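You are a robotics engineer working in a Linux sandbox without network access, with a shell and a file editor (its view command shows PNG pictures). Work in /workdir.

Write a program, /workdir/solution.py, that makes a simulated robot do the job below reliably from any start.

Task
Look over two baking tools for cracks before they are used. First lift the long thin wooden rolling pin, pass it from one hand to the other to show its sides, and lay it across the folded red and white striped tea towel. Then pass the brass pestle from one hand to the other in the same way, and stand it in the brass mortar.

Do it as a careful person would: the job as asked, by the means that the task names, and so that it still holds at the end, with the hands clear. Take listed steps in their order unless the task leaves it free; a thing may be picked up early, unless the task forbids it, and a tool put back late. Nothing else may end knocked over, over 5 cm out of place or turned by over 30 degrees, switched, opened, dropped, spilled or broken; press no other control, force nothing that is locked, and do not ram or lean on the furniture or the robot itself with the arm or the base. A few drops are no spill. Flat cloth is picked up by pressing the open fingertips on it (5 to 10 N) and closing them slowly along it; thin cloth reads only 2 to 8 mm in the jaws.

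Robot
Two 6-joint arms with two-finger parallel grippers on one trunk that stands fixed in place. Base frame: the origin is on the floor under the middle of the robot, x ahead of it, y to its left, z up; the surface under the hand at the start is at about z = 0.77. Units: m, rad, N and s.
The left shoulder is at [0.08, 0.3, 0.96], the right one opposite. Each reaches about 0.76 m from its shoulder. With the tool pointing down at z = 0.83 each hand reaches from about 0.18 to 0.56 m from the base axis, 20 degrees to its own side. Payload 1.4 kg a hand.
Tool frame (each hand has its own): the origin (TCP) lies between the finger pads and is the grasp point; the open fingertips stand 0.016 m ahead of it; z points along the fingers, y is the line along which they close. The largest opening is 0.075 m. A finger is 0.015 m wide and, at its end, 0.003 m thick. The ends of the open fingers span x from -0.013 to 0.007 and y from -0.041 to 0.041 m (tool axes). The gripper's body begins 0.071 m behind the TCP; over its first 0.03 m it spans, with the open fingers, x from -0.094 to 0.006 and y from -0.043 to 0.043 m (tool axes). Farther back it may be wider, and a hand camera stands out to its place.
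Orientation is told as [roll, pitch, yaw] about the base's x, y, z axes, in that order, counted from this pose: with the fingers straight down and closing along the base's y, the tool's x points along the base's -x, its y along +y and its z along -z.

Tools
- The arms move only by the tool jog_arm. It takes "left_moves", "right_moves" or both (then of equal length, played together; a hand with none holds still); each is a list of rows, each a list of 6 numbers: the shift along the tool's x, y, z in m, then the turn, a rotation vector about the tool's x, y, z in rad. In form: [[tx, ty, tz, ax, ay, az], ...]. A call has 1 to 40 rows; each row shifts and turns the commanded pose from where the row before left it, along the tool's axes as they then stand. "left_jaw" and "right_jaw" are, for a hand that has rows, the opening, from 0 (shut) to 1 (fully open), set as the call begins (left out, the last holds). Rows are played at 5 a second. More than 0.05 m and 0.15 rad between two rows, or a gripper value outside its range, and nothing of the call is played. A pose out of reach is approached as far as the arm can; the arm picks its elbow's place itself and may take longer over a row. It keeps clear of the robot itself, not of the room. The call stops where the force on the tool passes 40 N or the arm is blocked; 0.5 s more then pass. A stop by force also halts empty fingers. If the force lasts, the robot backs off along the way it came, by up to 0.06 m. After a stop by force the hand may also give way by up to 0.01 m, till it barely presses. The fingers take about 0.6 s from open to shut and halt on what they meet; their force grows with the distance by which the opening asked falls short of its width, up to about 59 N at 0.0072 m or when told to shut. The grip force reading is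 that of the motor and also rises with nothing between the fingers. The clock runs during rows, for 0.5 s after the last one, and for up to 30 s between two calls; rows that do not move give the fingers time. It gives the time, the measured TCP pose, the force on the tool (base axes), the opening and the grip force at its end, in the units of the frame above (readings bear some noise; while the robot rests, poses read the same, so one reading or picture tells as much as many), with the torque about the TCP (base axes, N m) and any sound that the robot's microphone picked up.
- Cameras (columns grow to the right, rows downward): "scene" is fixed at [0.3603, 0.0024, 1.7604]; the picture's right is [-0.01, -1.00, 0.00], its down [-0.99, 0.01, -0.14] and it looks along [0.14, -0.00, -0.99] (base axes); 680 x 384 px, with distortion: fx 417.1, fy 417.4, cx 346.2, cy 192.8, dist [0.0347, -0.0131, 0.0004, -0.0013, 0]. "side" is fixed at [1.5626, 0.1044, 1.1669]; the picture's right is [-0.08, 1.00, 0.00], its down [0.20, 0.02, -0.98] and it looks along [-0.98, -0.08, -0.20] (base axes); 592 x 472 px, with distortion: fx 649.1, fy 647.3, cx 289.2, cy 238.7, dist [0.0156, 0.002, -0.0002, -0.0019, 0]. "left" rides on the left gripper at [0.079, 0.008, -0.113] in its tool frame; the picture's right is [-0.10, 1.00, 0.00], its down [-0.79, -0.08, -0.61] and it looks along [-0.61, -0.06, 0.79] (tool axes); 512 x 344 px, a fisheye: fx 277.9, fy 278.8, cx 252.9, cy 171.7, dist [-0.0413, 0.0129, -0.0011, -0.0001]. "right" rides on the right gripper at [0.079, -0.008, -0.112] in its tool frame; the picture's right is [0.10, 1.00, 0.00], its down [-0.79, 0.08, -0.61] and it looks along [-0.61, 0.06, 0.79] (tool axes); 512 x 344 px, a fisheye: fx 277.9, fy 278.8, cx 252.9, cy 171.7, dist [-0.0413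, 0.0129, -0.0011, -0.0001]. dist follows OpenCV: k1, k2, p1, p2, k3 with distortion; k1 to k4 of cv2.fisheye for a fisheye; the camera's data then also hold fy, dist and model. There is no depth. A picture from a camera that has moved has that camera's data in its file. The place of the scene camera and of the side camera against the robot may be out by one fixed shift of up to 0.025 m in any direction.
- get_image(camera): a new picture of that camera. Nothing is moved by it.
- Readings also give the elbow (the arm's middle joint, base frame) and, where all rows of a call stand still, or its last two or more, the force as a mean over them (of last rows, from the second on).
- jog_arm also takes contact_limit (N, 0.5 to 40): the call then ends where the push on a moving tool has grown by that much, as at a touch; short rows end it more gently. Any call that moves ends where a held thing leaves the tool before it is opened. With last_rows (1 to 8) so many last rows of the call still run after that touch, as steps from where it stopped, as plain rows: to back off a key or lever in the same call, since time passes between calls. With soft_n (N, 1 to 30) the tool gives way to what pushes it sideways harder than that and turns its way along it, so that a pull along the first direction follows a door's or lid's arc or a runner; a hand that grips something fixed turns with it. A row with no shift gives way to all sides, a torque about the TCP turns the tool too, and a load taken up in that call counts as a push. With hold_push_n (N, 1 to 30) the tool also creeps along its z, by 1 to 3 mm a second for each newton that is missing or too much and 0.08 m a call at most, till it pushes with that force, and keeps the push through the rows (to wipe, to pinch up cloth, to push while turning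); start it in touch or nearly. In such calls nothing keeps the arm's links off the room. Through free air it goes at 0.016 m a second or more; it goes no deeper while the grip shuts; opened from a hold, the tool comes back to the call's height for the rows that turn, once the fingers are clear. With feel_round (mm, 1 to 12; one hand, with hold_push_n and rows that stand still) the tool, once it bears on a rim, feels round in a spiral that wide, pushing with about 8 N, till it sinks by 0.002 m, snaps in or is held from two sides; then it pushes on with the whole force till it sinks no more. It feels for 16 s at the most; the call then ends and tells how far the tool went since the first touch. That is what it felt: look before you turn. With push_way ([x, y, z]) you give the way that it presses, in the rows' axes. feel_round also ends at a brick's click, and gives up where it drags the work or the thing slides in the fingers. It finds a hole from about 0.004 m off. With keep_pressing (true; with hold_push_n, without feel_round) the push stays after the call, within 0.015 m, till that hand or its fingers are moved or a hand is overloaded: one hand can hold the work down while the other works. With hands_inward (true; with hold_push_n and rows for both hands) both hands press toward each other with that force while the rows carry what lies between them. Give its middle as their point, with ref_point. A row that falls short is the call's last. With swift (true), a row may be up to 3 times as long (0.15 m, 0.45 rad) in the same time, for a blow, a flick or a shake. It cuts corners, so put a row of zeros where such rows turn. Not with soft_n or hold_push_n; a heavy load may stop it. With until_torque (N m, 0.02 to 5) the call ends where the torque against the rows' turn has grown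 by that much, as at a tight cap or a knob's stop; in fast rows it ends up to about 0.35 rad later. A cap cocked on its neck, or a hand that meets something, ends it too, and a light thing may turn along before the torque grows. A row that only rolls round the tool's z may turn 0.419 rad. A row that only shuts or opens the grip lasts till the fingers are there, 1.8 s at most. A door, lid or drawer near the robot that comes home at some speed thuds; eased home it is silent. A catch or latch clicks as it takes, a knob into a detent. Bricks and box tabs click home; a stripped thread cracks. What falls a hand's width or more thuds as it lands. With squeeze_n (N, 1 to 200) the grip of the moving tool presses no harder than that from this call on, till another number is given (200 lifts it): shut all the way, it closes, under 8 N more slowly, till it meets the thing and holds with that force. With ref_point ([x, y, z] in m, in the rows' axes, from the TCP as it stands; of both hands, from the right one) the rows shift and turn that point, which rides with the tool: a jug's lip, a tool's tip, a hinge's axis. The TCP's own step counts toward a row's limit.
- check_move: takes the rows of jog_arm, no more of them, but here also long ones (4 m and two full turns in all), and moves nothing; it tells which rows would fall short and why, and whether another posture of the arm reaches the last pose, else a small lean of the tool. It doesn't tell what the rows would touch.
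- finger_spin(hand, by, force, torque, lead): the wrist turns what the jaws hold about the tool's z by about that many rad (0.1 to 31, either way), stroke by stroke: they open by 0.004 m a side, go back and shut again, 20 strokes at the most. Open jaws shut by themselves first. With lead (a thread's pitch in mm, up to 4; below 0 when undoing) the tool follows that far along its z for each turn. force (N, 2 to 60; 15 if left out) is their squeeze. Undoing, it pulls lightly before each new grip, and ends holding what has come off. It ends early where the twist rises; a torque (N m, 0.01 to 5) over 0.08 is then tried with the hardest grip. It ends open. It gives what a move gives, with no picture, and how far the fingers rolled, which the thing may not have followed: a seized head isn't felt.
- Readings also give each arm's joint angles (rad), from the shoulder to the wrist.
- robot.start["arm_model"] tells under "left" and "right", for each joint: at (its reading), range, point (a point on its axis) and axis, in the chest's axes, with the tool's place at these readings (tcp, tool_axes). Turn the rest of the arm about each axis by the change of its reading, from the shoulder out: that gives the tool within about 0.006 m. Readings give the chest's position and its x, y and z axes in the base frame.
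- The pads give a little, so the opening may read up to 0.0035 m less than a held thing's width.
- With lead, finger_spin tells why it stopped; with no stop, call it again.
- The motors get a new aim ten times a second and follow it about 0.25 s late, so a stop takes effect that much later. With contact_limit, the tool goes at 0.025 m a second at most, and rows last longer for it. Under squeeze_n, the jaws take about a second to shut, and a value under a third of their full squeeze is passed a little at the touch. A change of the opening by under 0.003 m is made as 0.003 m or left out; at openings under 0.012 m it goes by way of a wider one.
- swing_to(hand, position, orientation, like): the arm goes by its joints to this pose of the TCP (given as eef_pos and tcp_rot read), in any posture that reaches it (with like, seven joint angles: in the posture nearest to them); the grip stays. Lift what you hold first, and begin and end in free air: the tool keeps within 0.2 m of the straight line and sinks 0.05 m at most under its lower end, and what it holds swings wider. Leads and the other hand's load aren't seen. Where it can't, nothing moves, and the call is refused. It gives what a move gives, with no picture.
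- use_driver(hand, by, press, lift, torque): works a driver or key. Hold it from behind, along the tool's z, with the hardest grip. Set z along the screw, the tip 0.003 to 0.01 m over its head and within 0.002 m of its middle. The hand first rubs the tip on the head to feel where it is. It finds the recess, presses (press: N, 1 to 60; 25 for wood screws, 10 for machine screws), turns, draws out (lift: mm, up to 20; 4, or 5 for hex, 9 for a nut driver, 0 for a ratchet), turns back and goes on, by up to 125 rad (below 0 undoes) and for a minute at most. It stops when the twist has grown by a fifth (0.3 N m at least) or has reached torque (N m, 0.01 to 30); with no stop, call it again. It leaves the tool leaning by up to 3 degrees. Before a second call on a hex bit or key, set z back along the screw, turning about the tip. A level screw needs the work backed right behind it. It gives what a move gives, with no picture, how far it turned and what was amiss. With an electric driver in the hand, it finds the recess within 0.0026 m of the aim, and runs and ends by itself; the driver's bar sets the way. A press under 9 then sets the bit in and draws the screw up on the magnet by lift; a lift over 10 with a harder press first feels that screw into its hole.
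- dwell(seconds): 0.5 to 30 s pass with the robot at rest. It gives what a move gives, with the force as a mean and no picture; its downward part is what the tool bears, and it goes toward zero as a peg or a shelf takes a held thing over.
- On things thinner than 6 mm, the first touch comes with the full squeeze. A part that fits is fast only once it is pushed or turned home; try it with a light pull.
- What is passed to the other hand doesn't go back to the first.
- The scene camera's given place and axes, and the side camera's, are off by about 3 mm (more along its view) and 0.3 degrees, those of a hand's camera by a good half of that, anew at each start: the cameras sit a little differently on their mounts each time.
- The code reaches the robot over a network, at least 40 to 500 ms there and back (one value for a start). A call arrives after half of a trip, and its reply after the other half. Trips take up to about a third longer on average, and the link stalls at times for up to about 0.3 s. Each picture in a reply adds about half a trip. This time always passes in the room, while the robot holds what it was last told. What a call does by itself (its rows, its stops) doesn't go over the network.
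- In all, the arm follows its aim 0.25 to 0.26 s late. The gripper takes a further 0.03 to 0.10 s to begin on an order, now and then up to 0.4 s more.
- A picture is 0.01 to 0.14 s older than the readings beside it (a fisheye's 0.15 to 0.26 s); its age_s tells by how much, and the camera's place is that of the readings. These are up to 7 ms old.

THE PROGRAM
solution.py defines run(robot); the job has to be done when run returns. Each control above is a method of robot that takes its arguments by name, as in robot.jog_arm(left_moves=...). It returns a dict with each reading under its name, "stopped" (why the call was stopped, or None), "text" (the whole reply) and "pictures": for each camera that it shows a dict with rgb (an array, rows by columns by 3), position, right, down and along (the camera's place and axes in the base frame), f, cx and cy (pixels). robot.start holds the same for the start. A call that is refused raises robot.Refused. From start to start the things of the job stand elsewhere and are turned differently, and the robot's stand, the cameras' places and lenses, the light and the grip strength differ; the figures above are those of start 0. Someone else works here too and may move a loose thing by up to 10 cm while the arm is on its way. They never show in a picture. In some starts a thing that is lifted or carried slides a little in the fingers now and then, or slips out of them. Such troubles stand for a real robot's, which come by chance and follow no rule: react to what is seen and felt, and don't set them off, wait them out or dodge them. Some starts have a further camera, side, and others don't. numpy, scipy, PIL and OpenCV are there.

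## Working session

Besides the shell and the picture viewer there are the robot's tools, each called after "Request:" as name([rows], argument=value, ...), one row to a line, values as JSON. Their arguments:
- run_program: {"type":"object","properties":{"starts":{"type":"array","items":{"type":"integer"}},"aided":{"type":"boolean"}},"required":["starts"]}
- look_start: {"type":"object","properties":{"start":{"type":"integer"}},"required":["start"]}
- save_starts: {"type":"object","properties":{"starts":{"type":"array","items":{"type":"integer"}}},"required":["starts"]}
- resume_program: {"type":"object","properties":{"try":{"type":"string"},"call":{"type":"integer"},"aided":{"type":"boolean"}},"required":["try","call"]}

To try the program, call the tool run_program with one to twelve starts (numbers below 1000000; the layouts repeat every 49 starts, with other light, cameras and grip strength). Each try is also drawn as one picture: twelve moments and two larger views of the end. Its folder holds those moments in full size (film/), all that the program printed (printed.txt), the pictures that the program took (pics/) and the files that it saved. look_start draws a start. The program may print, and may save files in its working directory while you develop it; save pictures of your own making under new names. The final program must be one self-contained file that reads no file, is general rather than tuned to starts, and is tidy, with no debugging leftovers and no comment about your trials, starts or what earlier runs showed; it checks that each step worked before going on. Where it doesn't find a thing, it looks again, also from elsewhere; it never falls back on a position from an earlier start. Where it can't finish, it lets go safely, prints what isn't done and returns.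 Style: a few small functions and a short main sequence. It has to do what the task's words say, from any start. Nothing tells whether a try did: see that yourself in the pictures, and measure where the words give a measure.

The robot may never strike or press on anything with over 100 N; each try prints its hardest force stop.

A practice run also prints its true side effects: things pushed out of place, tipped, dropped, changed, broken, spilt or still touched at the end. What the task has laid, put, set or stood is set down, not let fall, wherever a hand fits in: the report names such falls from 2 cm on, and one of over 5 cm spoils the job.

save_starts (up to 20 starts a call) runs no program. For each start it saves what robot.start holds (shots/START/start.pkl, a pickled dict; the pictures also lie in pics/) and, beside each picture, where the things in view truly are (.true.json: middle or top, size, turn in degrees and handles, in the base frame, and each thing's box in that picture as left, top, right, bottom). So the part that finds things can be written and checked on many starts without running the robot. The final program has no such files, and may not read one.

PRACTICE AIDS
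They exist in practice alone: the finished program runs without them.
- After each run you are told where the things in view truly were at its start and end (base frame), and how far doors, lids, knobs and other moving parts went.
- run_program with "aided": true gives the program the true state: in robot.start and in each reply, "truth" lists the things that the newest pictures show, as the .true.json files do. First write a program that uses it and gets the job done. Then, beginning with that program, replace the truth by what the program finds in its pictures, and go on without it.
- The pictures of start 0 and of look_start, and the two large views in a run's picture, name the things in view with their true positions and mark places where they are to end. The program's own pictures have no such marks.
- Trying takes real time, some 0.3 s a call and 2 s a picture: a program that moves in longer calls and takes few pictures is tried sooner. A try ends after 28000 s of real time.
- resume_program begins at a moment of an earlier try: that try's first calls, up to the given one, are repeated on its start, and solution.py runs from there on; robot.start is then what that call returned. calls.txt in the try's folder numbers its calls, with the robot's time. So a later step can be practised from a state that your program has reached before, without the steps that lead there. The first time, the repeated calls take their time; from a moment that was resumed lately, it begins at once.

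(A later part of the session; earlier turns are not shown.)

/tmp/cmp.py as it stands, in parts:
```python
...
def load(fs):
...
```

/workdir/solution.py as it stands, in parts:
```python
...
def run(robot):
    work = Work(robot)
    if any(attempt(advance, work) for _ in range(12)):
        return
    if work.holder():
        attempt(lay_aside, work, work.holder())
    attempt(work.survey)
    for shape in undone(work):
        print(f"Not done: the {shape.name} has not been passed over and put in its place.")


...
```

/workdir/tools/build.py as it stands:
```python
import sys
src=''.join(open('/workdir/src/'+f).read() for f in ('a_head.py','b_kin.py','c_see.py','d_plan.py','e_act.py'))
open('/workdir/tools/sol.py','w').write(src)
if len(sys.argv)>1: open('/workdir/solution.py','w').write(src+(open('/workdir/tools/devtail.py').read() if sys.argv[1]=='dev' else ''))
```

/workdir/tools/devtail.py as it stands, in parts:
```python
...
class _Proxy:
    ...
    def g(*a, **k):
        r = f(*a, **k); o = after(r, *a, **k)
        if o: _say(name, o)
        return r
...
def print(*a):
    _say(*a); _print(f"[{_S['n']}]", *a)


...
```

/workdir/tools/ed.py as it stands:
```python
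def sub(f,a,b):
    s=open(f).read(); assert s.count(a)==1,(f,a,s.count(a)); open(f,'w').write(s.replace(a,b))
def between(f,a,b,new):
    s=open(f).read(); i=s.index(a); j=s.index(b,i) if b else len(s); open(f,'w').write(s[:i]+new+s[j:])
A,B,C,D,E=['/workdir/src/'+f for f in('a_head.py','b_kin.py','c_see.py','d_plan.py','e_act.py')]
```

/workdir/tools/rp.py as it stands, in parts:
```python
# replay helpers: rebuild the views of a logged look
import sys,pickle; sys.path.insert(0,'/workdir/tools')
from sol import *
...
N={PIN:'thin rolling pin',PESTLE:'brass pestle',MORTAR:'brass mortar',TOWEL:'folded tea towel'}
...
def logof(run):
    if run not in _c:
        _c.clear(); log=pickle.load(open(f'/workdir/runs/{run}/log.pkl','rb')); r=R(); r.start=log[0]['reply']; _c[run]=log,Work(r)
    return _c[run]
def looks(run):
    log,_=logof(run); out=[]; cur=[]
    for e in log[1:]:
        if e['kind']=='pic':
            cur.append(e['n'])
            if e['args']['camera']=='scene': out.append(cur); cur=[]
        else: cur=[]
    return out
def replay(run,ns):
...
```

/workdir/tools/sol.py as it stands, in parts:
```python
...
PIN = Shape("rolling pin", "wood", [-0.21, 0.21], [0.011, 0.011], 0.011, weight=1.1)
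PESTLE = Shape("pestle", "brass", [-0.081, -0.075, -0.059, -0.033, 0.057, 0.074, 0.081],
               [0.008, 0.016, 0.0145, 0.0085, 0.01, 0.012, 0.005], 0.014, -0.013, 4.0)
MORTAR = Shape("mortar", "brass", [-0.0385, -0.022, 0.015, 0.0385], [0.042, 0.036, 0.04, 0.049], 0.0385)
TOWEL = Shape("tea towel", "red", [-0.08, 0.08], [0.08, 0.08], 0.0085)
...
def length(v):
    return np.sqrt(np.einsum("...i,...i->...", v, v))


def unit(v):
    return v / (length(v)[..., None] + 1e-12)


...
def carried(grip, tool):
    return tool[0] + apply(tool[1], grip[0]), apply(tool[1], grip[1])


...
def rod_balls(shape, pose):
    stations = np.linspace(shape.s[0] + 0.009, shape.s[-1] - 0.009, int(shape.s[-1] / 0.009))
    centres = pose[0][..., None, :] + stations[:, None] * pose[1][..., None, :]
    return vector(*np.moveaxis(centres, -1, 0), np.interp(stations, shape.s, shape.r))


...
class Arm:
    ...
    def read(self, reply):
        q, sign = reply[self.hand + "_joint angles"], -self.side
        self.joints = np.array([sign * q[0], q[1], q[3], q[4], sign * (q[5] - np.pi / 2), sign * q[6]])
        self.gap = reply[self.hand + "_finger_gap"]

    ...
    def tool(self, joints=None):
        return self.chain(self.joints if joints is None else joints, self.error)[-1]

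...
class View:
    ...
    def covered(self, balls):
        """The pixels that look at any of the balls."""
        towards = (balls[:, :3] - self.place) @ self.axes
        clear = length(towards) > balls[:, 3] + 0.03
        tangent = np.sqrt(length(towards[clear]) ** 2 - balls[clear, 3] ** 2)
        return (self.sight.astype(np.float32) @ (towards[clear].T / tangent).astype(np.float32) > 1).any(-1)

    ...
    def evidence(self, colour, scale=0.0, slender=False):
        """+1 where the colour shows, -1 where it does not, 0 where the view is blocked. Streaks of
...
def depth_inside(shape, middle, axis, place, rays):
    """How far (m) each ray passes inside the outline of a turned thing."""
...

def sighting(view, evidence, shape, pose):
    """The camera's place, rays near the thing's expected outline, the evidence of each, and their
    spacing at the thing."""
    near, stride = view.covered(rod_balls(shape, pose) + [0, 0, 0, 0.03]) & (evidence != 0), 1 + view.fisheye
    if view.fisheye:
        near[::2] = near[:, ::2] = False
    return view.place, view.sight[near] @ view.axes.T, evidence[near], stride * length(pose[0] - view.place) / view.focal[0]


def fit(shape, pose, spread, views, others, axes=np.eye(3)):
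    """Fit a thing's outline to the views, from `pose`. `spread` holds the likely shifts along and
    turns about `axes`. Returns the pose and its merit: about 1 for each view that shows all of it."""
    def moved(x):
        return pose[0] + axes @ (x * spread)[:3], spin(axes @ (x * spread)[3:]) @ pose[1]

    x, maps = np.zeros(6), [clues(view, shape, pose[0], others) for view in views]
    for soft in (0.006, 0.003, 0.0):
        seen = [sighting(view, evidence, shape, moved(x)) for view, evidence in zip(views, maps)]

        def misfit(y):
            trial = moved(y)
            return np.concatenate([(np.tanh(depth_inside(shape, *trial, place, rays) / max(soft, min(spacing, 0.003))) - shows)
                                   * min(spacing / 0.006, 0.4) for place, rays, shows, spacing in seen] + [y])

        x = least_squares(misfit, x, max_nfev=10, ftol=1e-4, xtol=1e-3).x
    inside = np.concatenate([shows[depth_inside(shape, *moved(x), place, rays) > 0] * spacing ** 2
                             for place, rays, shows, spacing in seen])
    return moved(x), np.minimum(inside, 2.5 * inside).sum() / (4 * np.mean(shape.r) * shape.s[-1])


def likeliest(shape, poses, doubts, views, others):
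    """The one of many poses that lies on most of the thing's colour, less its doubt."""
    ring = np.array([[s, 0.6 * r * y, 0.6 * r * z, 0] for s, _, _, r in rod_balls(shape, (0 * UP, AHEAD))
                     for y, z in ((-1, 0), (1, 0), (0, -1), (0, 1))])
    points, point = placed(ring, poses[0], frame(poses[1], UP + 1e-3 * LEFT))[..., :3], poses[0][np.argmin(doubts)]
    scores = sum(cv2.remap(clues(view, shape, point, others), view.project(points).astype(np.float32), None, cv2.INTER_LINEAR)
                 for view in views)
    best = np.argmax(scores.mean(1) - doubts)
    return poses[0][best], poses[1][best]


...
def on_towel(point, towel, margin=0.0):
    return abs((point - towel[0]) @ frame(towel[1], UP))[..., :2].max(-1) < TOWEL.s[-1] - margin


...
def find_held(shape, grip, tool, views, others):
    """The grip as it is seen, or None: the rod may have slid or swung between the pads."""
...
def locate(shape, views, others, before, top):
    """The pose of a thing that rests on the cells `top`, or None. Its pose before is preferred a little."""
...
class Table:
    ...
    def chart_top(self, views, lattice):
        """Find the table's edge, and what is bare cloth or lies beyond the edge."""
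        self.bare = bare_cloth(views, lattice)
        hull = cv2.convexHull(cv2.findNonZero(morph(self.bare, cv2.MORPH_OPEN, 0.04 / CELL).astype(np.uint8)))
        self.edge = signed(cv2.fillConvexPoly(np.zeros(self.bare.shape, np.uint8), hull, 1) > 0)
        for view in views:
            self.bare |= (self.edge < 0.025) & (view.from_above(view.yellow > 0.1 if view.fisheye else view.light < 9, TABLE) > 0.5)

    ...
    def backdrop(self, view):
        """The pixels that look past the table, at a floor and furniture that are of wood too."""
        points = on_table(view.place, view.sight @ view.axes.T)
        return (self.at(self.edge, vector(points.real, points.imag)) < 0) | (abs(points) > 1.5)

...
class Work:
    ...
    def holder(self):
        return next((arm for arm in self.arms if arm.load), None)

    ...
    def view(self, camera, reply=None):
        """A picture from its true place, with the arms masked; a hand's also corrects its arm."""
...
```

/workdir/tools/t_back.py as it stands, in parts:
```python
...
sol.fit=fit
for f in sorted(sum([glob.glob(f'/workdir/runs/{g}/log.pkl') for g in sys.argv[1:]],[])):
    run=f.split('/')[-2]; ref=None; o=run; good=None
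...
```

```bash
cd /workdir && export OMP_NUM_THREADS=1 && python tools/build.py && cp tools/sol.py tools/sol_old.py && PYTHONPATH=tools python - <<'E'
from ed import *
between(C,'def sighting(','def fit(','''def sighting(view, evidence, shape, pose):
    """The camera's place, rays near the thing's expected outline, the evidence of each, and their
    spacing where they pass the thing."""
    balls, stride = rod_balls(shape, pose), 1 + view.fisheye
    near = view.covered(balls + [0, 0, 0, 0.03]) & (evidence != 0)
    if view.fisheye:
        near[::2] = near[:, ::2] = False
    rays, towards = view.sight[near] @ view.axes.T, balls[:, :3] - view.place
    distance = length(towards)[np.argmax(rays @ unit(towards).T, 1)]
    return view.place, rays, evidence[near], stride * distance / view.focal[0]


''')
sub(C,'''/ max(soft, min(spacing, 0.003))) - shows)
                                   * min(spacing / 0.006, 0.4)''','''/ spacing.clip(max=0.003).clip(soft)) - shows)
                                   * np.minimum(spacing / 0.006, 0.4)''')
sub(C,'''[shows[depth_inside(shape, *moved(x), place, rays) > 0] * spacing ** 2
''','''[(shows * spacing ** 2)[depth_inside(shape, *moved(x), place, rays) > 0]
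''')
E
python tools/build.py && diff tools/sol.py tools/sol_old.py
cat > tools/t_cmp.py <<'E'
# t_cmp.py out globs : every logged look, with the old and the new fit
import sys,pickle,glob,time; sys.path.insert(0,'/workdir/tools')
from rp import *
import sol,re
src=open('/workdir/tools/sol_old.py').read()
ns_old=dict(vars(sol)); exec(src[src.index('def sighting('):src.index('def likeliest(')],ns_old)
impl=[ns_old['fit'],sol.fit]; fits=[]; cur=[0]
def fit(*a):
    r=impl[cur[0]](*a); fits.append(r); return r
sol.fit=fit
res=[]
for f in sorted(sum([glob.glob(f'/workdir/runs/{g}/log.pkl') for g in sys.argv[2:]],[])):
    run=f.split('/')[-2]; ref=None; L=looks(run); log=logof(run)[0]
    for k,ns in enumerate(L):
        w,views,t=replay(run,ns); av=[v for v in views if v.anchored]; P=dict(w.table.poses); h=w.holder()
        if N[MORTAR] not in t and k==0: break
        if k==0: w.table.chart_top(av,w.lattice)
        for v in av: v.backdrop=w.table.backdrop(v)
        if k==0:
            P[TOWEL]=locate(TOWEL,av,{},None,1.0); P[MORTAR]=locate(MORTAR,av,{},None,1.0); ref=(P[MORTAR][0]-t[N[MORTAR]]['centre'])*[1,1,0]
        if h: jobs=[('H',h.load[0])]+([('R',MORTAR)] if h.load[0] is PESTLE else [])
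        elif len(ns)==3: jobs=[('S',PIN),('S',PESTLE)]
        else: jobs=[('R',PESTLE if PIN in P and on_towel(P[PIN][0],P[TOWEL]) else PIN)]
        for kind,sh in jobs:
            if N[sh] not in t: continue
            row=[run,ns[-1],kind+sh.name[:3]]
            for cur[0] in (0,1):
                fits.clear()
                if kind=='H': g=find_held(*h.load,h.tool(),av,P); p=g and carried(g,h.tool())
                else: p=locate(sh,av,P,P.get(sh),w.table.edge>-0.02)
                if p is None: row+=[np.nan,np.nan,max([m for q,m in fits],default=0),np.full(3,np.nan)]; continue
                d=p[0]-ref-t[N[sh]]['centre']; al=d@p[1]; m=[m for q,m in fits if length(q[0]-p[0])<1e-6][0]
                row+=[abs(al)*1000,length(d-al*p[1])*1000,m,p[1]]
            res.append(row)
    pickle.dump(res,open(sys.argv[1],'wb')); print(run,len(res),flush=True)
E
(timeout 550 python tools/t_cmp.py /tmp/a.pkl '033*' '027*' '029*' > /tmp/a.txt 2>&1 &) ; timeout 550 python tools/t_cmp.py /tmp/b.pkl '031*' '028_start1999*' > /tmp/b.txt 2>&1; sleep 20; cat /tmp/a.txt /tmp/b.txt
```

```text
488,490c488,489
<     spacing where they pass the thing."""
<     balls, stride = rod_balls(shape, pose), 1 + view.fisheye
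<     near = view.covered(balls + [0, 0, 0, 0.03]) & (evidence != 0)
---
>     spacing at the thing."""
>     near, stride = view.covered(rod_balls(shape, pose) + [0, 0, 0, 0.03]) & (evidence != 0), 1 + view.fisheye
493,495c492
<     rays, towards = view.sight[near] @ view.axes.T, balls[:, :3] - view.place
<     distance = length(towards)[np.argmax(rays @ unit(towards).T, 1)]
<     return view.place, rays, evidence[near], stride * distance / view.focal[0]
---
>     return view.place, view.sight[near] @ view.axes.T, evidence[near], stride * length(pose[0] - view.place) / view.focal[0]
510,511c507,508
<             return np.concatenate([(np.tanh(depth_inside(shape, *trial, place, rays) / spacing.clip(max=0.003).clip(soft)) - shows)
<                                    * np.minimum(spacing / 0.006, 0.4) for place, rays, shows, spacing in seen] + [y])
---
>             return np.concatenate([(np.tanh(depth_inside(shape, *trial, place, rays) / max(soft, min(spacing, 0.003))) - shows)
>                                    * min(spacing / 0.006, 0.4) for place, rays, shows, spacing in seen] + [y])
514c511
<     inside = np.concatenate([(shows * spacing ** 2)[depth_inside(shape, *moved(x), place, rays) > 0]
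---
>     inside = np.concatenate([shows[depth_inside(shape, *moved(x), place, rays) > 0] * spacing ** 2
027_start10000 38
028_start19996 17
028_start19998 42
031_start30014 59
031_start30016 76
```

```bash
cd /workdir && export OMP_NUM_THREADS=1 && cat > tools/t_sum.py <<'E'
import sys,pickle,numpy as np
R=sum([pickle.load(open(f,'rb')) for f in sys.argv[1:]],[])
for kind in sorted({r[2] for r in R}):
    S=[r for r in R if r[2]==kind]; A=np.array([r[3:6]+r[7:10] for r in S],float)
    da=np.array([np.degrees(np.arccos(min(1,abs(r[6]@r[10])))) for r in S])
    f=lambda c:'%.1f/%.1f/%.1f'%tuple(np.nanpercentile(c,[50,90,100])); g=lambda c:'%.2f/%.2f/%.2f'%tuple(np.nanpercentile(c,[0,10,50]))
    print(kind,len(S),'old along',f(A[:,0]),'across',f(A[:,1]),'m',g(A[:,2]),'none',np.isnan(A[:,0]).sum(),'| new',f(A[:,3]),f(A[:,4]),'m',g(A[:,5]),'none',np.isnan(A[:,3]).sum(),'| dang',f(da))
for r in R:
    a=np.array(r[3:6]+r[7:10],float)
    if not (np.hypot(a[3],a[4])<9 and np.hypot(a[0],a[1])<9 and a[5]>0.4): print(r[:3],a.round(2))
E
sleep 240; cat /tmp/a.txt; python tools/t_sum.py /tmp/a.pkl /tmp/b.pkl
```

```text
027_start10000 38
027_start10002 107
029_start10002 124
Hpes 30 old along 0.7/4.7/5.6 across 1.5/2.5/4.4 m 0.15/0.18/1.15 none 6 | new 0.7/4.7/5.7 1.4/2.5/4.5 m 0.14/0.16/0.96 none 6 | dang 0.0/0.2/0.2
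Hrol 20 old along 1.0/2.6/3.2 across 1.1/2.3/3.9 m 0.69/0.79/1.18 none 0 | new 0.8/2.6/6.0 1.1/2.5/3.9 m 0.51/0.63/1.03 none 0 | dang 0.0/0.2/1.0
Rmor 30 old along 0.5/0.7/1.0 across 1.1/1.5/2.2 m 1.21/1.95/2.39 none 0 | new 0.5/0.7/1.0 1.0/1.5/2.2 m 1.21/1.94/2.39 none 0 | dang 0.0/0.0/0.0
Rpes 16 old along 1.1/9.2/10.6 across 1.8/2.3/3.6 m 0.46/0.66/0.91 none 0 | new 1.1/7.7/10.0 1.9/2.3/3.5 m 0.45/0.60/0.86 none 0 | dang 0.0/0.0/0.0
Rrol 20 old along 6.7/124.7/125.3 across 0.7/1.1/2.3 m 0.23/0.24/0.51 none 0 | new 6.7/125.0/125.3 0.7/1.1/2.3 m 0.21/0.23/0.56 none 0 | dang 0.0/0.1/0.1
Spes 42 old along 2.9/3.7/3.9 across 0.8/2.9/9.5 m 0.32/0.66/1.52 none 0 | new 2.9/3.7/3.9 0.8/3.0/9.5 m 0.29/0.64/1.53 none 0 | dang 0.0/0.0/2.6
Srol 42 old along 0.8/1.6/2.1 across 0.8/1.8/3.6 m 0.95/1.03/1.42 none 0 | new 0.7/1.6/2.1 0.8/1.8/3.6 m 0.96/1.05/1.41 none 0 | dang 0.0/0.0/0.0
['027_start10000', 10, 'Rrol'] [125.31   0.48   0.25 125.31   0.47   0.23]
['027_start10000', 18, 'Rrol'] [119.67   0.8    0.26 119.67   0.79   0.25]
['027_start10000', 26, 'Rrol'] [117.09   0.28   0.29 117.07   0.27   0.27]
['027_start10000', 34, 'Rrol'] [121.57   0.41   0.25 121.57   0.4    0.23]
['027_start10000', 50, 'Rrol'] [66.57  0.89  0.46 66.56  0.9   0.46]
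['027_start10000', 58, 'Rrol'] [88.21  0.92  0.39 88.21  0.92  0.38]
['027_start10000', 66, 'Rrol'] [116.37   1.03   0.28 116.37   1.02   0.26]
['027_start10000', 74, 'Rrol'] [124.96   0.37   0.23 124.96   0.36   0.21]
['027_start10000', 90, 'Rrol'] [124.64   1.12   0.23 125.31   1.12   0.22]
['027_start10002', 48, 'Rpes'] [10.56  0.52  0.68 10.02  0.52  0.61]
['027_start10002', 77, 'Hpes'] [ nan  nan 0.18  nan  nan 0.16]
['029_start10002', 47, 'Rpes'] [10.21  0.45  0.66  9.75  0.44  0.6 ]
['029_start10002', 75, 'Hpes'] [ nan  nan 0.25  nan  nan 0.22]
['029_start10002', 82, 'Spes'] [1.97 3.99 0.41 2.54 3.11 0.4 ]
['028_start19996', 70, 'Hpes'] [ nan  nan 0.18  nan  nan 0.15]
['028_start19996', 77, 'Spes'] [3.86 9.47 0.32 3.86 9.47 0.29]
['028_start19998', 110, 'Hpes'] [ nan  nan 0.19  nan  nan 0.17]
['028_start19998', 117, 'Spes'] [0.95 2.96 0.37 0.95 2.98 0.36]
['031_start30014', 74, 'Hpes'] [ nan  nan 0.18  nan  nan 0.16]
['031_start30016', 78, 'Hpes'] [ nan  nan 0.15  nan  nan 0.14]
['031_start30016', 85, 'Spes'] [2.45 3.85 0.37 2.44 3.84 0.36]
```

```bash
cd /workdir && export OMP_NUM_THREADS=1 && pkill -f t_cmp.py; time timeout 550 python tools/t_cmp.py /tmp/c.pkl '033*' ; python tools/t_sum.py /tmp/c.pkl; python - <<'E'
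import pickle,numpy as np
for r in pickle.load(open('/tmp/c.pkl','rb')):
    if r[2]=='Rrol': print(r[:3],np.array(r[3:6]+r[7:10],float).round(2))
E
```

```text
033_start30041 29
Hpes 3 old along 1.1/1.6/1.7 across 3.2/5.8/6.4 m 0.28/0.41/0.93 none 0 | new 1.6/2.0/2.1 2.1/3.0/3.2 m 0.24/0.38/0.94 none 1 | dang 0.0/0.2/0.2
Hrol 3 old along 1.1/1.6/1.7 across 1.1/1.2/1.2 m 0.85/0.96/1.37 none 0 | new 1.2/1.5/1.5 0.9/1.0/1.1 m 0.88/0.89/0.92 none 0 | dang 0.1/0.2/0.3
Rmor 3 old along 0.2/0.3/0.3 across 2.1/2.7/2.8 m 1.80/1.86/2.12 none 0 | new 0.2/0.3/0.3 2.1/2.7/2.8 m 1.79/1.85/2.10 none 0 | dang 0.0/0.0/0.0
Rpes 1 old along 7.8/7.8/7.8 across 1.6/1.6/1.6 m 0.68/0.68/0.68 none 0 | new 5.7/5.7/5.7 1.6/1.6/1.6 m 0.61/0.61/0.61 none 0 | dang 0.0/0.0/0.0
Rrol 5 old along 139.5/140.7/141.4 across 2.1/2.1/2.1 m 0.59/0.69/0.86 none 0 | new 0.3/0.4/0.4 2.0/2.0/2.0 m 0.62/0.62/0.63 none 0 | dang 0.0/0.0/0.0
Spes 7 old along 1.6/1.7/1.7 across 0.9/1.2/1.6 m 0.40/1.07/1.55 none 0 | new 1.6/1.7/1.7 0.9/1.2/1.6 m 0.37/1.07/1.55 none 0 | dang 0.0/0.0/0.0
Srol 7 old along 0.3/0.8/1.3 across 1.1/1.3/1.4 m 1.04/1.05/1.06 none 0 | new 0.3/0.8/1.3 1.1/1.3/1.4 m 1.07/1.08/1.09 none 0 | dang 0.0/0.0/0.0
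['033_start30041', 10, 'Rrol'] [139.48   2.05   0.84   0.41   2.03   0.62]
['033_start30041', 18, 'Rrol'] [139.63   2.1    0.86   0.27   2.05   0.63]
['033_start30041', 26, 'Rrol'] [139.39   2.07   0.86   0.29   2.03   0.63]
['033_start30041', 34, 'Rrol'] [141.39   2.09   0.86   0.31   2.03   0.63]
['033_start30041', 108, 'Hpes'] [0.69 6.43 0.28  nan  nan 0.24]
['033_start30041', 115, 'Spes'] [1.12 1.59 0.4  1.13 1.56 0.37]
['033_start30041', 10, 'Rrol'] [139.48   2.05   0.84   0.41   2.03   0.62]
['033_start30041', 18, 'Rrol'] [139.63   2.1    0.86   0.27   2.05   0.63]
['033_start30041', 26, 'Rrol'] [139.39   2.07   0.86   0.29   2.03   0.63]
['033_start30041', 34, 'Rrol'] [141.39   2.09   0.86   0.31   2.03   0.63]
['033_start30041', 42, 'Rrol'] [0.24 2.02 0.59 0.24 2.04 0.63]
real	2m1.709s
user	1m59.303s
sys	0m2.258s
```

```bash
cd /workdir && export OMP_NUM_THREADS=1 && PYTHONPATH=tools python - <<'E'
from ed import *
sub(E,'for _ in range(12)):','for _ in range(16)):')
E
python tools/build.py dev && python -m py_compile solution.py && python -c "print([4+49*k for k in range(820,828)])"
```

```text
[40184, 40233, 40282, 40331, 40380, 40429, 40478, 40527]
```

Request:
run_program(starts=[30041,40184,40233,40282,40331,40380,40429,40478], aided=true)

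```text
start 30041: the program ran to its end; ended at 211 s after 82 calls; force stops 0; side effects: none; picture: runs/034_start30041/film.png
truly, at the start (base frame, m): thin rolling pin middle [0.48, 0.039, 0.781], turned -133.0 degrees; folded tea towel middle [0.66, -0.07, 0.778], turned -173.0 degrees; brass pestle middle [0.432, 0.135, 0.784], turned 135.0 degrees; brass mortar middle [0.536, 0.21, 0.808], turned 135.0 degrees; tea glass middle [0.382, 0.382, 0.813], turned 135.0 degrees; garlic clove middle [0.521, 0.324, 0.777], turned -105.0 degrees; tea glass middle [0.304, 0.431, 0.813], turned 135.0 degrees; garlic clove middle [0.546, 0.3, 0.777], turned -125.0 degrees; garlic clove middle [0.571, 0.276, 0.777], turned -145.0 degrees; juice jug middle [0.53, 0.461, 0.815], turned -165.0 degrees; pomegranate half middle [0.438, 0.566, 0.792], turned 135.0 degrees; tea saucer middle [0.219, 0.516, 0.778], turned 169.0 degrees; ground coffee pot middle [0.693, 0.382, 0.795], turned -45.0 degrees; pomegranate half middle [0.368, 0.615, 0.792], turned 135.0 degrees; pomegranate half middle [0.509, 0.622, 0.792], turned 135.0 degrees; pomegranate half middle [0.435, 0.668, 0.792], turned 135.0 degrees
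truly, at the end (base frame, m): thin rolling pin middle [0.65, -0.073, 0.797], turned -170.0 degrees; folded tea towel middle [0.66, -0.07, 0.778], turned -173.0 degrees; brass pestle middle [0.533, 0.211, 0.865], turned 56.0 degrees; brass mortar middle [0.536, 0.21, 0.808], turned 135.0 degrees; tea glass middle [0.304, 0.431, 0.813], turned 135.0 degrees; tea glass middle [0.382, 0.382, 0.813], turned 135.0 degrees; tea saucer middle [0.219, 0.516, 0.778], turned 169.0 degrees; pomegranate half middle [0.438, 0.566, 0.792], turned 135.0 degrees; pomegranate half middle [0.368, 0.615, 0.792], turned 135.0 degrees; juice jug middle [0.53, 0.461, 0.815], turned -165.0 degrees; garlic clove middle [0.521, 0.324, 0.777], turned -105.0 degrees; coffee cup middle [0.118, 0.591, 0.796], turned -165.0 degrees; garlic clove middle [0.546, 0.3, 0.777], turned -125.0 degrees; walnut middle [0.247, 0.686, 0.785], turned -150.0 degrees; pomegranate half middle [0.435, 0.668, 0.792], turned 135.0 degrees; garlic clove middle [0.571, 0.276, 0.777], turned -145.0 degrees
calls 82 time 210.1 cpu 56

start 40184: the program ran to its end; ended at 206 s after 80 calls; force stops 0; side effects: none; picture: runs/034_start40184/film.png
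truly, at the start (base frame, m): thin rolling pin middle [0.48, 0.039, 0.781], turned -133.0 degrees; folded tea towel middle [0.66, -0.07, 0.778], turned -173.0 degrees; brass pestle middle [0.432, 0.135, 0.784], turned 135.0 degrees; brass mortar middle [0.536, 0.21, 0.808], turned 135.0 degrees; tea glass middle [0.382, 0.382, 0.813], turned 135.0 degrees; garlic clove middle [0.521, 0.324, 0.777], turned -105.0 degrees; tea glass middle [0.304, 0.431, 0.813], turned 135.0 degrees; garlic clove middle [0.546, 0.3, 0.777], turned -125.0 degrees; garlic clove middle [0.571, 0.276, 0.777], turned -145.0 degrees; juice jug middle [0.53, 0.461, 0.815], turned -165.0 degrees; pomegranate half middle [0.438, 0.566, 0.792], turned 135.0 degrees; tea saucer middle [0.219, 0.516, 0.778], turned 169.0 degrees; ground coffee pot middle [0.693, 0.382, 0.795], turned -45.0 degrees; pomegranate half middle [0.368, 0.615, 0.792], turned 135.0 degrees; pomegranate half middle [0.509, 0.622, 0.792], turned 135.0 degrees; pomegranate half middle [0.435, 0.668, 0.792], turned 135.0 degrees
truly, at the end (base frame, m): thin rolling pin middle [0.653, -0.068, 0.797], turned -169.0 degrees; folded tea towel middle [0.66, -0.07, 0.778], turned -173.0 degrees; brass pestle middle [0.533, 0.207, 0.865], turned 54.0 degrees; brass mortar middle [0.536, 0.21, 0.808], turned 135.0 degrees; tea glass middle [0.304, 0.431, 0.813], turned 135.0 degrees; tea glass middle [0.382, 0.382, 0.813], turned 135.0 degrees; tea saucer middle [0.219, 0.516, 0.778], turned 169.0 degrees; pomegranate half middle [0.438, 0.566, 0.792], turned 135.0 degrees; pomegranate half middle [0.368, 0.615, 0.792], turned 135.0 degrees; juice jug middle [0.53, 0.461, 0.815], turned -165.0 degrees; garlic clove middle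 [0.521, 0.324, 0.777], turned -105.0 degrees; coffee cup middle [0.118, 0.591, 0.796], turned -165.0 degrees; garlic clove middle [0.546, 0.3, 0.777], turned -125.0 degrees; walnut middle [0.247, 0.686, 0.785], turned -150.0 degrees; pomegranate half middle [0.435, 0.668, 0.792], turned 135.0 degrees; garlic clove middle [0.571, 0.276, 0.777], turned -145.0 degrees
calls 80 time 204.3 cpu 52

start 40233: the program ran to its end; ended at 229 s after 88 calls; force stops 0; side effects: none; picture: runs/034_start40233/film.png
truly, at the start (base frame, m): thin rolling pin middle [0.48, 0.039, 0.781], turned -133.0 degrees; folded tea towel middle [0.66, -0.07, 0.778], turned -173.0 degrees; brass pestle middle [0.432, 0.135, 0.784], turned 135.0 degrees; brass mortar middle [0.536, 0.21, 0.808], turned 135.0 degrees; tea glass middle [0.382, 0.382, 0.813], turned 135.0 degrees; garlic clove middle [0.521, 0.324, 0.777], turned -105.0 degrees; tea glass middle [0.304, 0.431, 0.813], turned 135.0 degrees; garlic clove middle [0.546, 0.3, 0.777], turned -125.0 degrees; garlic clove middle [0.571, 0.276, 0.777], turned -145.0 degrees; juice jug middle [0.53, 0.461, 0.815], turned -165.0 degrees; pomegranate half middle [0.438, 0.566, 0.792], turned 135.0 degrees; tea saucer middle [0.219, 0.516, 0.778], turned 169.0 degrees; ground coffee pot middle [0.693, 0.382, 0.795], turned -45.0 degrees; pomegranate half middle [0.368, 0.615, 0.792], turned 135.0 degrees; pomegranate half middle [0.509, 0.622, 0.792], turned 135.0 degrees; pomegranate half middle [0.435, 0.668, 0.792], turned 135.0 degrees
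truly, at the end (base frame, m): thin rolling pin middle [0.657, -0.075, 0.797], turned -171.0 degrees; folded tea towel middle [0.66, -0.07, 0.778], turned -173.0 degrees; brass pestle middle [0.531, 0.21, 0.865], turned 58.0 degrees; brass mortar middle [0.536, 0.21, 0.808], turned 135.0 degrees; tea glass middle [0.304, 0.431, 0.813], turned 135.0 degrees; tea glass middle [0.382, 0.382, 0.813], turned 135.0 degrees; tea saucer middle [0.219, 0.516, 0.778], turned 169.0 degrees; pomegranate half middle [0.438, 0.566, 0.792], turned 135.0 degrees; pomegranate half middle [0.368, 0.615, 0.792], turned 135.0 degrees; juice jug middle [0.53, 0.461, 0.815], turned -165.0 degrees; garlic clove middle [0.521, 0.324, 0.777], turned -105.0 degrees; coffee cup middle [0.118, 0.591, 0.796], turned -165.0 degrees; garlic clove middle [0.546, 0.3, 0.777], turned -125.0 degrees; walnut middle [0.247, 0.686, 0.785], turned -150.0 degrees; pomegranate half middle [0.435, 0.668, 0.792], turned 135.0 degrees; garlic clove middle [0.571, 0.276, 0.777], turned -145.0 degrees
calls 88 time 227.4 cpu 60

start 40282: the program ran to its end; ended at 215 s after 82 calls; force stops 0; side effects: none; picture: runs/034_start40282/film.png
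truly, at the start (base frame, m): thin rolling pin middle [0.48, 0.039, 0.781], turned -133.0 degrees; folded tea towel middle [0.66, -0.07, 0.778], turned -173.0 degrees; brass pestle middle [0.432, 0.135, 0.784], turned 135.0 degrees; brass mortar middle [0.536, 0.21, 0.808], turned 135.0 degrees; tea glass middle [0.382, 0.382, 0.813], turned 135.0 degrees; garlic clove middle [0.521, 0.324, 0.777], turned -105.0 degrees; tea glass middle [0.304, 0.431, 0.813], turned 135.0 degrees; garlic clove middle [0.546, 0.3, 0.777], turned -125.0 degrees; garlic clove middle [0.571, 0.276, 0.777], turned -145.0 degrees; juice jug middle [0.53, 0.461, 0.815], turned -165.0 degrees; pomegranate half middle [0.438, 0.566, 0.792], turned 135.0 degrees; tea saucer middle [0.219, 0.516, 0.778], turned 169.0 degrees; ground coffee pot middle [0.693, 0.382, 0.795], turned -45.0 degrees; pomegranate half middle [0.368, 0.615, 0.792], turned 135.0 degrees; pomegranate half middle [0.509, 0.622, 0.792], turned 135.0 degrees; pomegranate half middle [0.435, 0.668, 0.792], turned 135.0 degrees
truly, at the end (base frame, m): thin rolling pin middle [0.656, -0.069, 0.797], turned -169.0 degrees; folded tea towel middle [0.66, -0.07, 0.778], turned -173.0 degrees; brass pestle middle [0.534, 0.209, 0.865], turned 70.0 degrees; brass mortar middle [0.536, 0.21, 0.808], turned 135.0 degrees; tea glass middle [0.304, 0.431, 0.813], turned 135.0 degrees; tea glass middle [0.382, 0.382, 0.813], turned 135.0 degrees; tea saucer middle [0.219, 0.516, 0.778], turned 169.0 degrees; pomegranate half middle [0.438, 0.566, 0.792], turned 135.0 degrees; pomegranate half middle [0.368, 0.615, 0.792], turned 135.0 degrees; juice jug middle [0.53, 0.461, 0.815], turned -165.0 degrees; garlic clove middle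 [0.521, 0.324, 0.777], turned -105.0 degrees; coffee cup middle [0.118, 0.591, 0.796], turned -165.0 degrees; garlic clove middle [0.546, 0.3, 0.777], turned -125.0 degrees; walnut middle [0.247, 0.686, 0.785], turned -150.0 degrees; garlic clove middle [0.571, 0.276, 0.777], turned -145.0 degrees; pomegranate half middle [0.435, 0.668, 0.792], turned 135.0 degrees
calls 82 time 213.7 cpu 55

start 40331: the program ran to its end; ended at 247 s after 98 calls; force stops 0; side effects: none; picture: runs/034_start40331/film.png
truly, at the start (base frame, m): thin rolling pin middle [0.48, 0.039, 0.781], turned -133.0 degrees; folded tea towel middle [0.66, -0.07, 0.778], turned -173.0 degrees; brass pestle middle [0.432, 0.135, 0.784], turned 135.0 degrees; brass mortar middle [0.536, 0.21, 0.808], turned 135.0 degrees; tea glass middle [0.382, 0.382, 0.813], turned 135.0 degrees; garlic clove middle [0.521, 0.324, 0.777], turned -105.0 degrees; tea glass middle [0.304, 0.431, 0.813], turned 135.0 degrees; garlic clove middle [0.546, 0.3, 0.777], turned -125.0 degrees; garlic clove middle [0.571, 0.276, 0.777], turned -145.0 degrees; juice jug middle [0.53, 0.461, 0.815], turned -165.0 degrees; pomegranate half middle [0.438, 0.566, 0.792], turned 135.0 degrees; tea saucer middle [0.219, 0.516, 0.778], turned 169.0 degrees; ground coffee pot middle [0.693, 0.382, 0.795], turned -45.0 degrees; pomegranate half middle [0.368, 0.615, 0.792], turned 135.0 degrees; pomegranate half middle [0.509, 0.622, 0.792], turned 135.0 degrees; pomegranate half middle [0.435, 0.668, 0.792], turned 135.0 degrees
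truly, at the end (base frame, m): thin rolling pin middle [0.662, -0.07, 0.797], turned -169.0 degrees; folded tea towel middle [0.66, -0.07, 0.778], turned -173.0 degrees; brass pestle middle [0.532, 0.212, 0.865], turned 55.0 degrees; brass mortar middle [0.536, 0.21, 0.808], turned 135.0 degrees; tea glass middle [0.304, 0.431, 0.813], turned 135.0 degrees; tea glass middle [0.382, 0.382, 0.813], turned 135.0 degrees; tea saucer middle [0.219, 0.516, 0.778], turned 169.0 degrees; pomegranate half middle [0.438, 0.566, 0.792], turned 135.0 degrees; pomegranate half middle [0.368, 0.615, 0.792], turned 135.0 degrees; juice jug middle [0.53, 0.461, 0.815], turned -165.0 degrees; garlic clove middle [0.521, 0.324, 0.777], turned -105.0 degrees; coffee cup middle [0.118, 0.591, 0.796], turned -165.0 degrees; garlic clove middle [0.546, 0.3, 0.777], turned -125.0 degrees; walnut middle [0.247, 0.686, 0.785], turned -150.0 degrees; pomegranate half middle [0.435, 0.668, 0.792], turned 135.0 degrees; garlic clove middle [0.571, 0.276, 0.777], turned -145.0 degrees
[16] Trouble: the rolling pin slipped out of the left hand
calls 98 time 245.8 cpu 72

start 40380: the program ran to its end; ended at 244 s after 84 calls; force stops 0; side effects: none; picture: runs/034_start40380/film.png
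truly, at the start (base frame, m): thin rolling pin middle [0.48, 0.039, 0.781], turned -133.0 degrees; folded tea towel middle [0.66, -0.07, 0.778], turned -173.0 degrees; brass pestle middle [0.432, 0.135, 0.784], turned 135.0 degrees; brass mortar middle [0.536, 0.21, 0.808], turned 135.0 degrees; tea glass middle [0.382, 0.382, 0.813], turned 135.0 degrees; garlic clove middle [0.521, 0.324, 0.777], turned -105.0 degrees; tea glass middle [0.304, 0.431, 0.813], turned 135.0 degrees; garlic clove middle [0.546, 0.3, 0.777], turned -125.0 degrees; garlic clove middle [0.571, 0.276, 0.777], turned -145.0 degrees; juice jug middle [0.53, 0.461, 0.815], turned -165.0 degrees; pomegranate half middle [0.438, 0.566, 0.792], turned 135.0 degrees; tea saucer middle [0.219, 0.516, 0.778], turned 169.0 degrees; ground coffee pot middle [0.693, 0.382, 0.795], turned -45.0 degrees; pomegranate half middle [0.368, 0.615, 0.792], turned 135.0 degrees; pomegranate half middle [0.509, 0.622, 0.792], turned 135.0 degrees; pomegranate half middle [0.435, 0.668, 0.792], turned 135.0 degrees
truly, at the end (base frame, m): thin rolling pin middle [0.656, -0.07, 0.797], turned -169.0 degrees; folded tea towel middle [0.66, -0.07, 0.778], turned -173.0 degrees; brass pestle middle [0.532, 0.209, 0.865], turned 60.0 degrees; brass mortar middle [0.536, 0.21, 0.808], turned 135.0 degrees; tea glass middle [0.304, 0.431, 0.813], turned 135.0 degrees; tea glass middle [0.382, 0.382, 0.813], turned 135.0 degrees; tea saucer middle [0.219, 0.516, 0.778], turned 169.0 degrees; pomegranate half middle [0.438, 0.566, 0.792], turned 135.0 degrees; pomegranate half middle [0.368, 0.615, 0.792], turned 135.0 degrees; juice jug middle [0.53, 0.461, 0.815], turned -165.0 degrees; garlic clove middle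 [0.521, 0.324, 0.777], turned -105.0 degrees; coffee cup middle [0.118, 0.591, 0.796], turned -165.0 degrees; garlic clove middle [0.546, 0.3, 0.777], turned -125.0 degrees; walnut middle [0.247, 0.686, 0.785], turned -150.0 degrees; pomegranate half middle [0.435, 0.668, 0.792], turned 135.0 degrees; garlic clove middle [0.571, 0.276, 0.777], turned -145.0 degrees
calls 84 time 241.0 cpu 57

start 40429: the program ran to its end; ended at 207 s after 82 calls; force stops 0; side effects: none; picture: runs/034_start40429/film.png
truly, at the start (base frame, m): thin rolling pin middle [0.48, 0.039, 0.781], turned -133.0 degrees; folded tea towel middle [0.66, -0.07, 0.778], turned -173.0 degrees; brass pestle middle [0.432, 0.135, 0.784], turned 135.0 degrees; brass mortar middle [0.536, 0.21, 0.808], turned 135.0 degrees; tea glass middle [0.382, 0.382, 0.813], turned 135.0 degrees; garlic clove middle [0.521, 0.324, 0.777], turned -105.0 degrees; tea glass middle [0.304, 0.431, 0.813], turned 135.0 degrees; garlic clove middle [0.546, 0.3, 0.777], turned -125.0 degrees; garlic clove middle [0.571, 0.276, 0.777], turned -145.0 degrees; juice jug middle [0.53, 0.461, 0.815], turned -165.0 degrees; pomegranate half middle [0.438, 0.566, 0.792], turned 135.0 degrees; tea saucer middle [0.219, 0.516, 0.778], turned 169.0 degrees; ground coffee pot middle [0.693, 0.382, 0.795], turned -45.0 degrees; pomegranate half middle [0.368, 0.615, 0.792], turned 135.0 degrees; pomegranate half middle [0.509, 0.622, 0.792], turned 135.0 degrees; pomegranate half middle [0.435, 0.668, 0.792], turned 135.0 degrees
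truly, at the end (base frame, m): thin rolling pin middle [0.657, -0.069, 0.797], turned -171.0 degrees; folded tea towel middle [0.66, -0.07, 0.778], turned -173.0 degrees; brass pestle middle [0.532, 0.209, 0.865], turned 54.0 degrees; brass mortar middle [0.536, 0.21, 0.808], turned 135.0 degrees; tea glass middle [0.304, 0.431, 0.813], turned 135.0 degrees; tea glass middle [0.382, 0.382, 0.813], turned 135.0 degrees; tea saucer middle [0.219, 0.516, 0.778], turned 169.0 degrees; pomegranate half middle [0.438, 0.566, 0.792], turned 135.0 degrees; pomegranate half middle [0.368, 0.615, 0.792], turned 135.0 degrees; juice jug middle [0.53, 0.461, 0.815], turned -165.0 degrees; garlic clove middle [0.521, 0.324, 0.777], turned -105.0 degrees; coffee cup middle [0.118, 0.591, 0.796], turned -165.0 degrees; garlic clove middle [0.546, 0.3, 0.777], turned -125.0 degrees; walnut middle [0.247, 0.686, 0.785], turned -150.0 degrees; pomegranate half middle [0.435, 0.668, 0.792], turned 135.0 degrees; garlic clove middle [0.571, 0.276, 0.777], turned -145.0 degrees
calls 82 time 206.3 cpu 58

start 40478: the program ran to its end; ended at 218 s after 81 calls; force stops 0; side effects: none; picture: runs/034_start40478/film.png
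truly, at the start (base frame, m): thin rolling pin middle [0.48, 0.039, 0.781], turned -133.0 degrees; folded tea towel middle [0.66, -0.07, 0.778], turned -173.0 degrees; brass pestle middle [0.432, 0.135, 0.784], turned 135.0 degrees; brass mortar middle [0.536, 0.21, 0.808], turned 135.0 degrees; tea glass middle [0.382, 0.382, 0.813], turned 135.0 degrees; garlic clove middle [0.521, 0.324, 0.777], turned -105.0 degrees; tea glass middle [0.304, 0.431, 0.813], turned 135.0 degrees; garlic clove middle [0.546, 0.3, 0.777], turned -125.0 degrees; garlic clove middle [0.571, 0.276, 0.777], turned -145.0 degrees; juice jug middle [0.53, 0.461, 0.815], turned -165.0 degrees; pomegranate half middle [0.438, 0.566, 0.792], turned 135.0 degrees; tea saucer middle [0.219, 0.516, 0.778], turned 169.0 degrees; ground coffee pot middle [0.693, 0.382, 0.795], turned -45.0 degrees; pomegranate half middle [0.368, 0.615, 0.792], turned 135.0 degrees; pomegranate half middle [0.509, 0.622, 0.792], turned 135.0 degrees; pomegranate half middle [0.435, 0.668, 0.792], turned 135.0 degrees
truly, at the end (base frame, m): thin rolling pin middle [0.655, -0.071, 0.797], turned -170.0 degrees; folded tea towel middle [0.66, -0.07, 0.778], turned -173.0 degrees; brass pestle middle [0.532, 0.209, 0.865], turned 56.0 degrees; brass mortar middle [0.536, 0.21, 0.808], turned 135.0 degrees; tea glass middle [0.304, 0.431, 0.813], turned 135.0 degrees; tea glass middle [0.382, 0.382, 0.813], turned 135.0 degrees; tea saucer middle [0.219, 0.516, 0.778], turned 169.0 degrees; pomegranate half middle [0.438, 0.566, 0.792], turned 135.0 degrees; pomegranate half middle [0.368, 0.615, 0.792], turned 135.0 degrees; juice jug middle [0.53, 0.461, 0.815], turned -165.0 degrees; garlic clove middle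 [0.521, 0.324, 0.777], turned -105.0 degrees; coffee cup middle [0.118, 0.591, 0.796], turned -165.0 degrees; garlic clove middle [0.546, 0.3, 0.777], turned -125.0 degrees; walnut middle [0.247, 0.686, 0.785], turned -150.0 degrees; pomegranate half middle [0.435, 0.668, 0.792], turned 135.0 degrees; garlic clove middle [0.571, 0.276, 0.777], turned -145.0 degrees
calls 81 time 216.4 cpu 59
```

```bash
cd /workdir && export OMP_NUM_THREADS=1 && cp -r src src_035 && python tools/build.py final && python -m py_compile solution.py && cp solution.py solution_035.py
```

```text
(no output)
```

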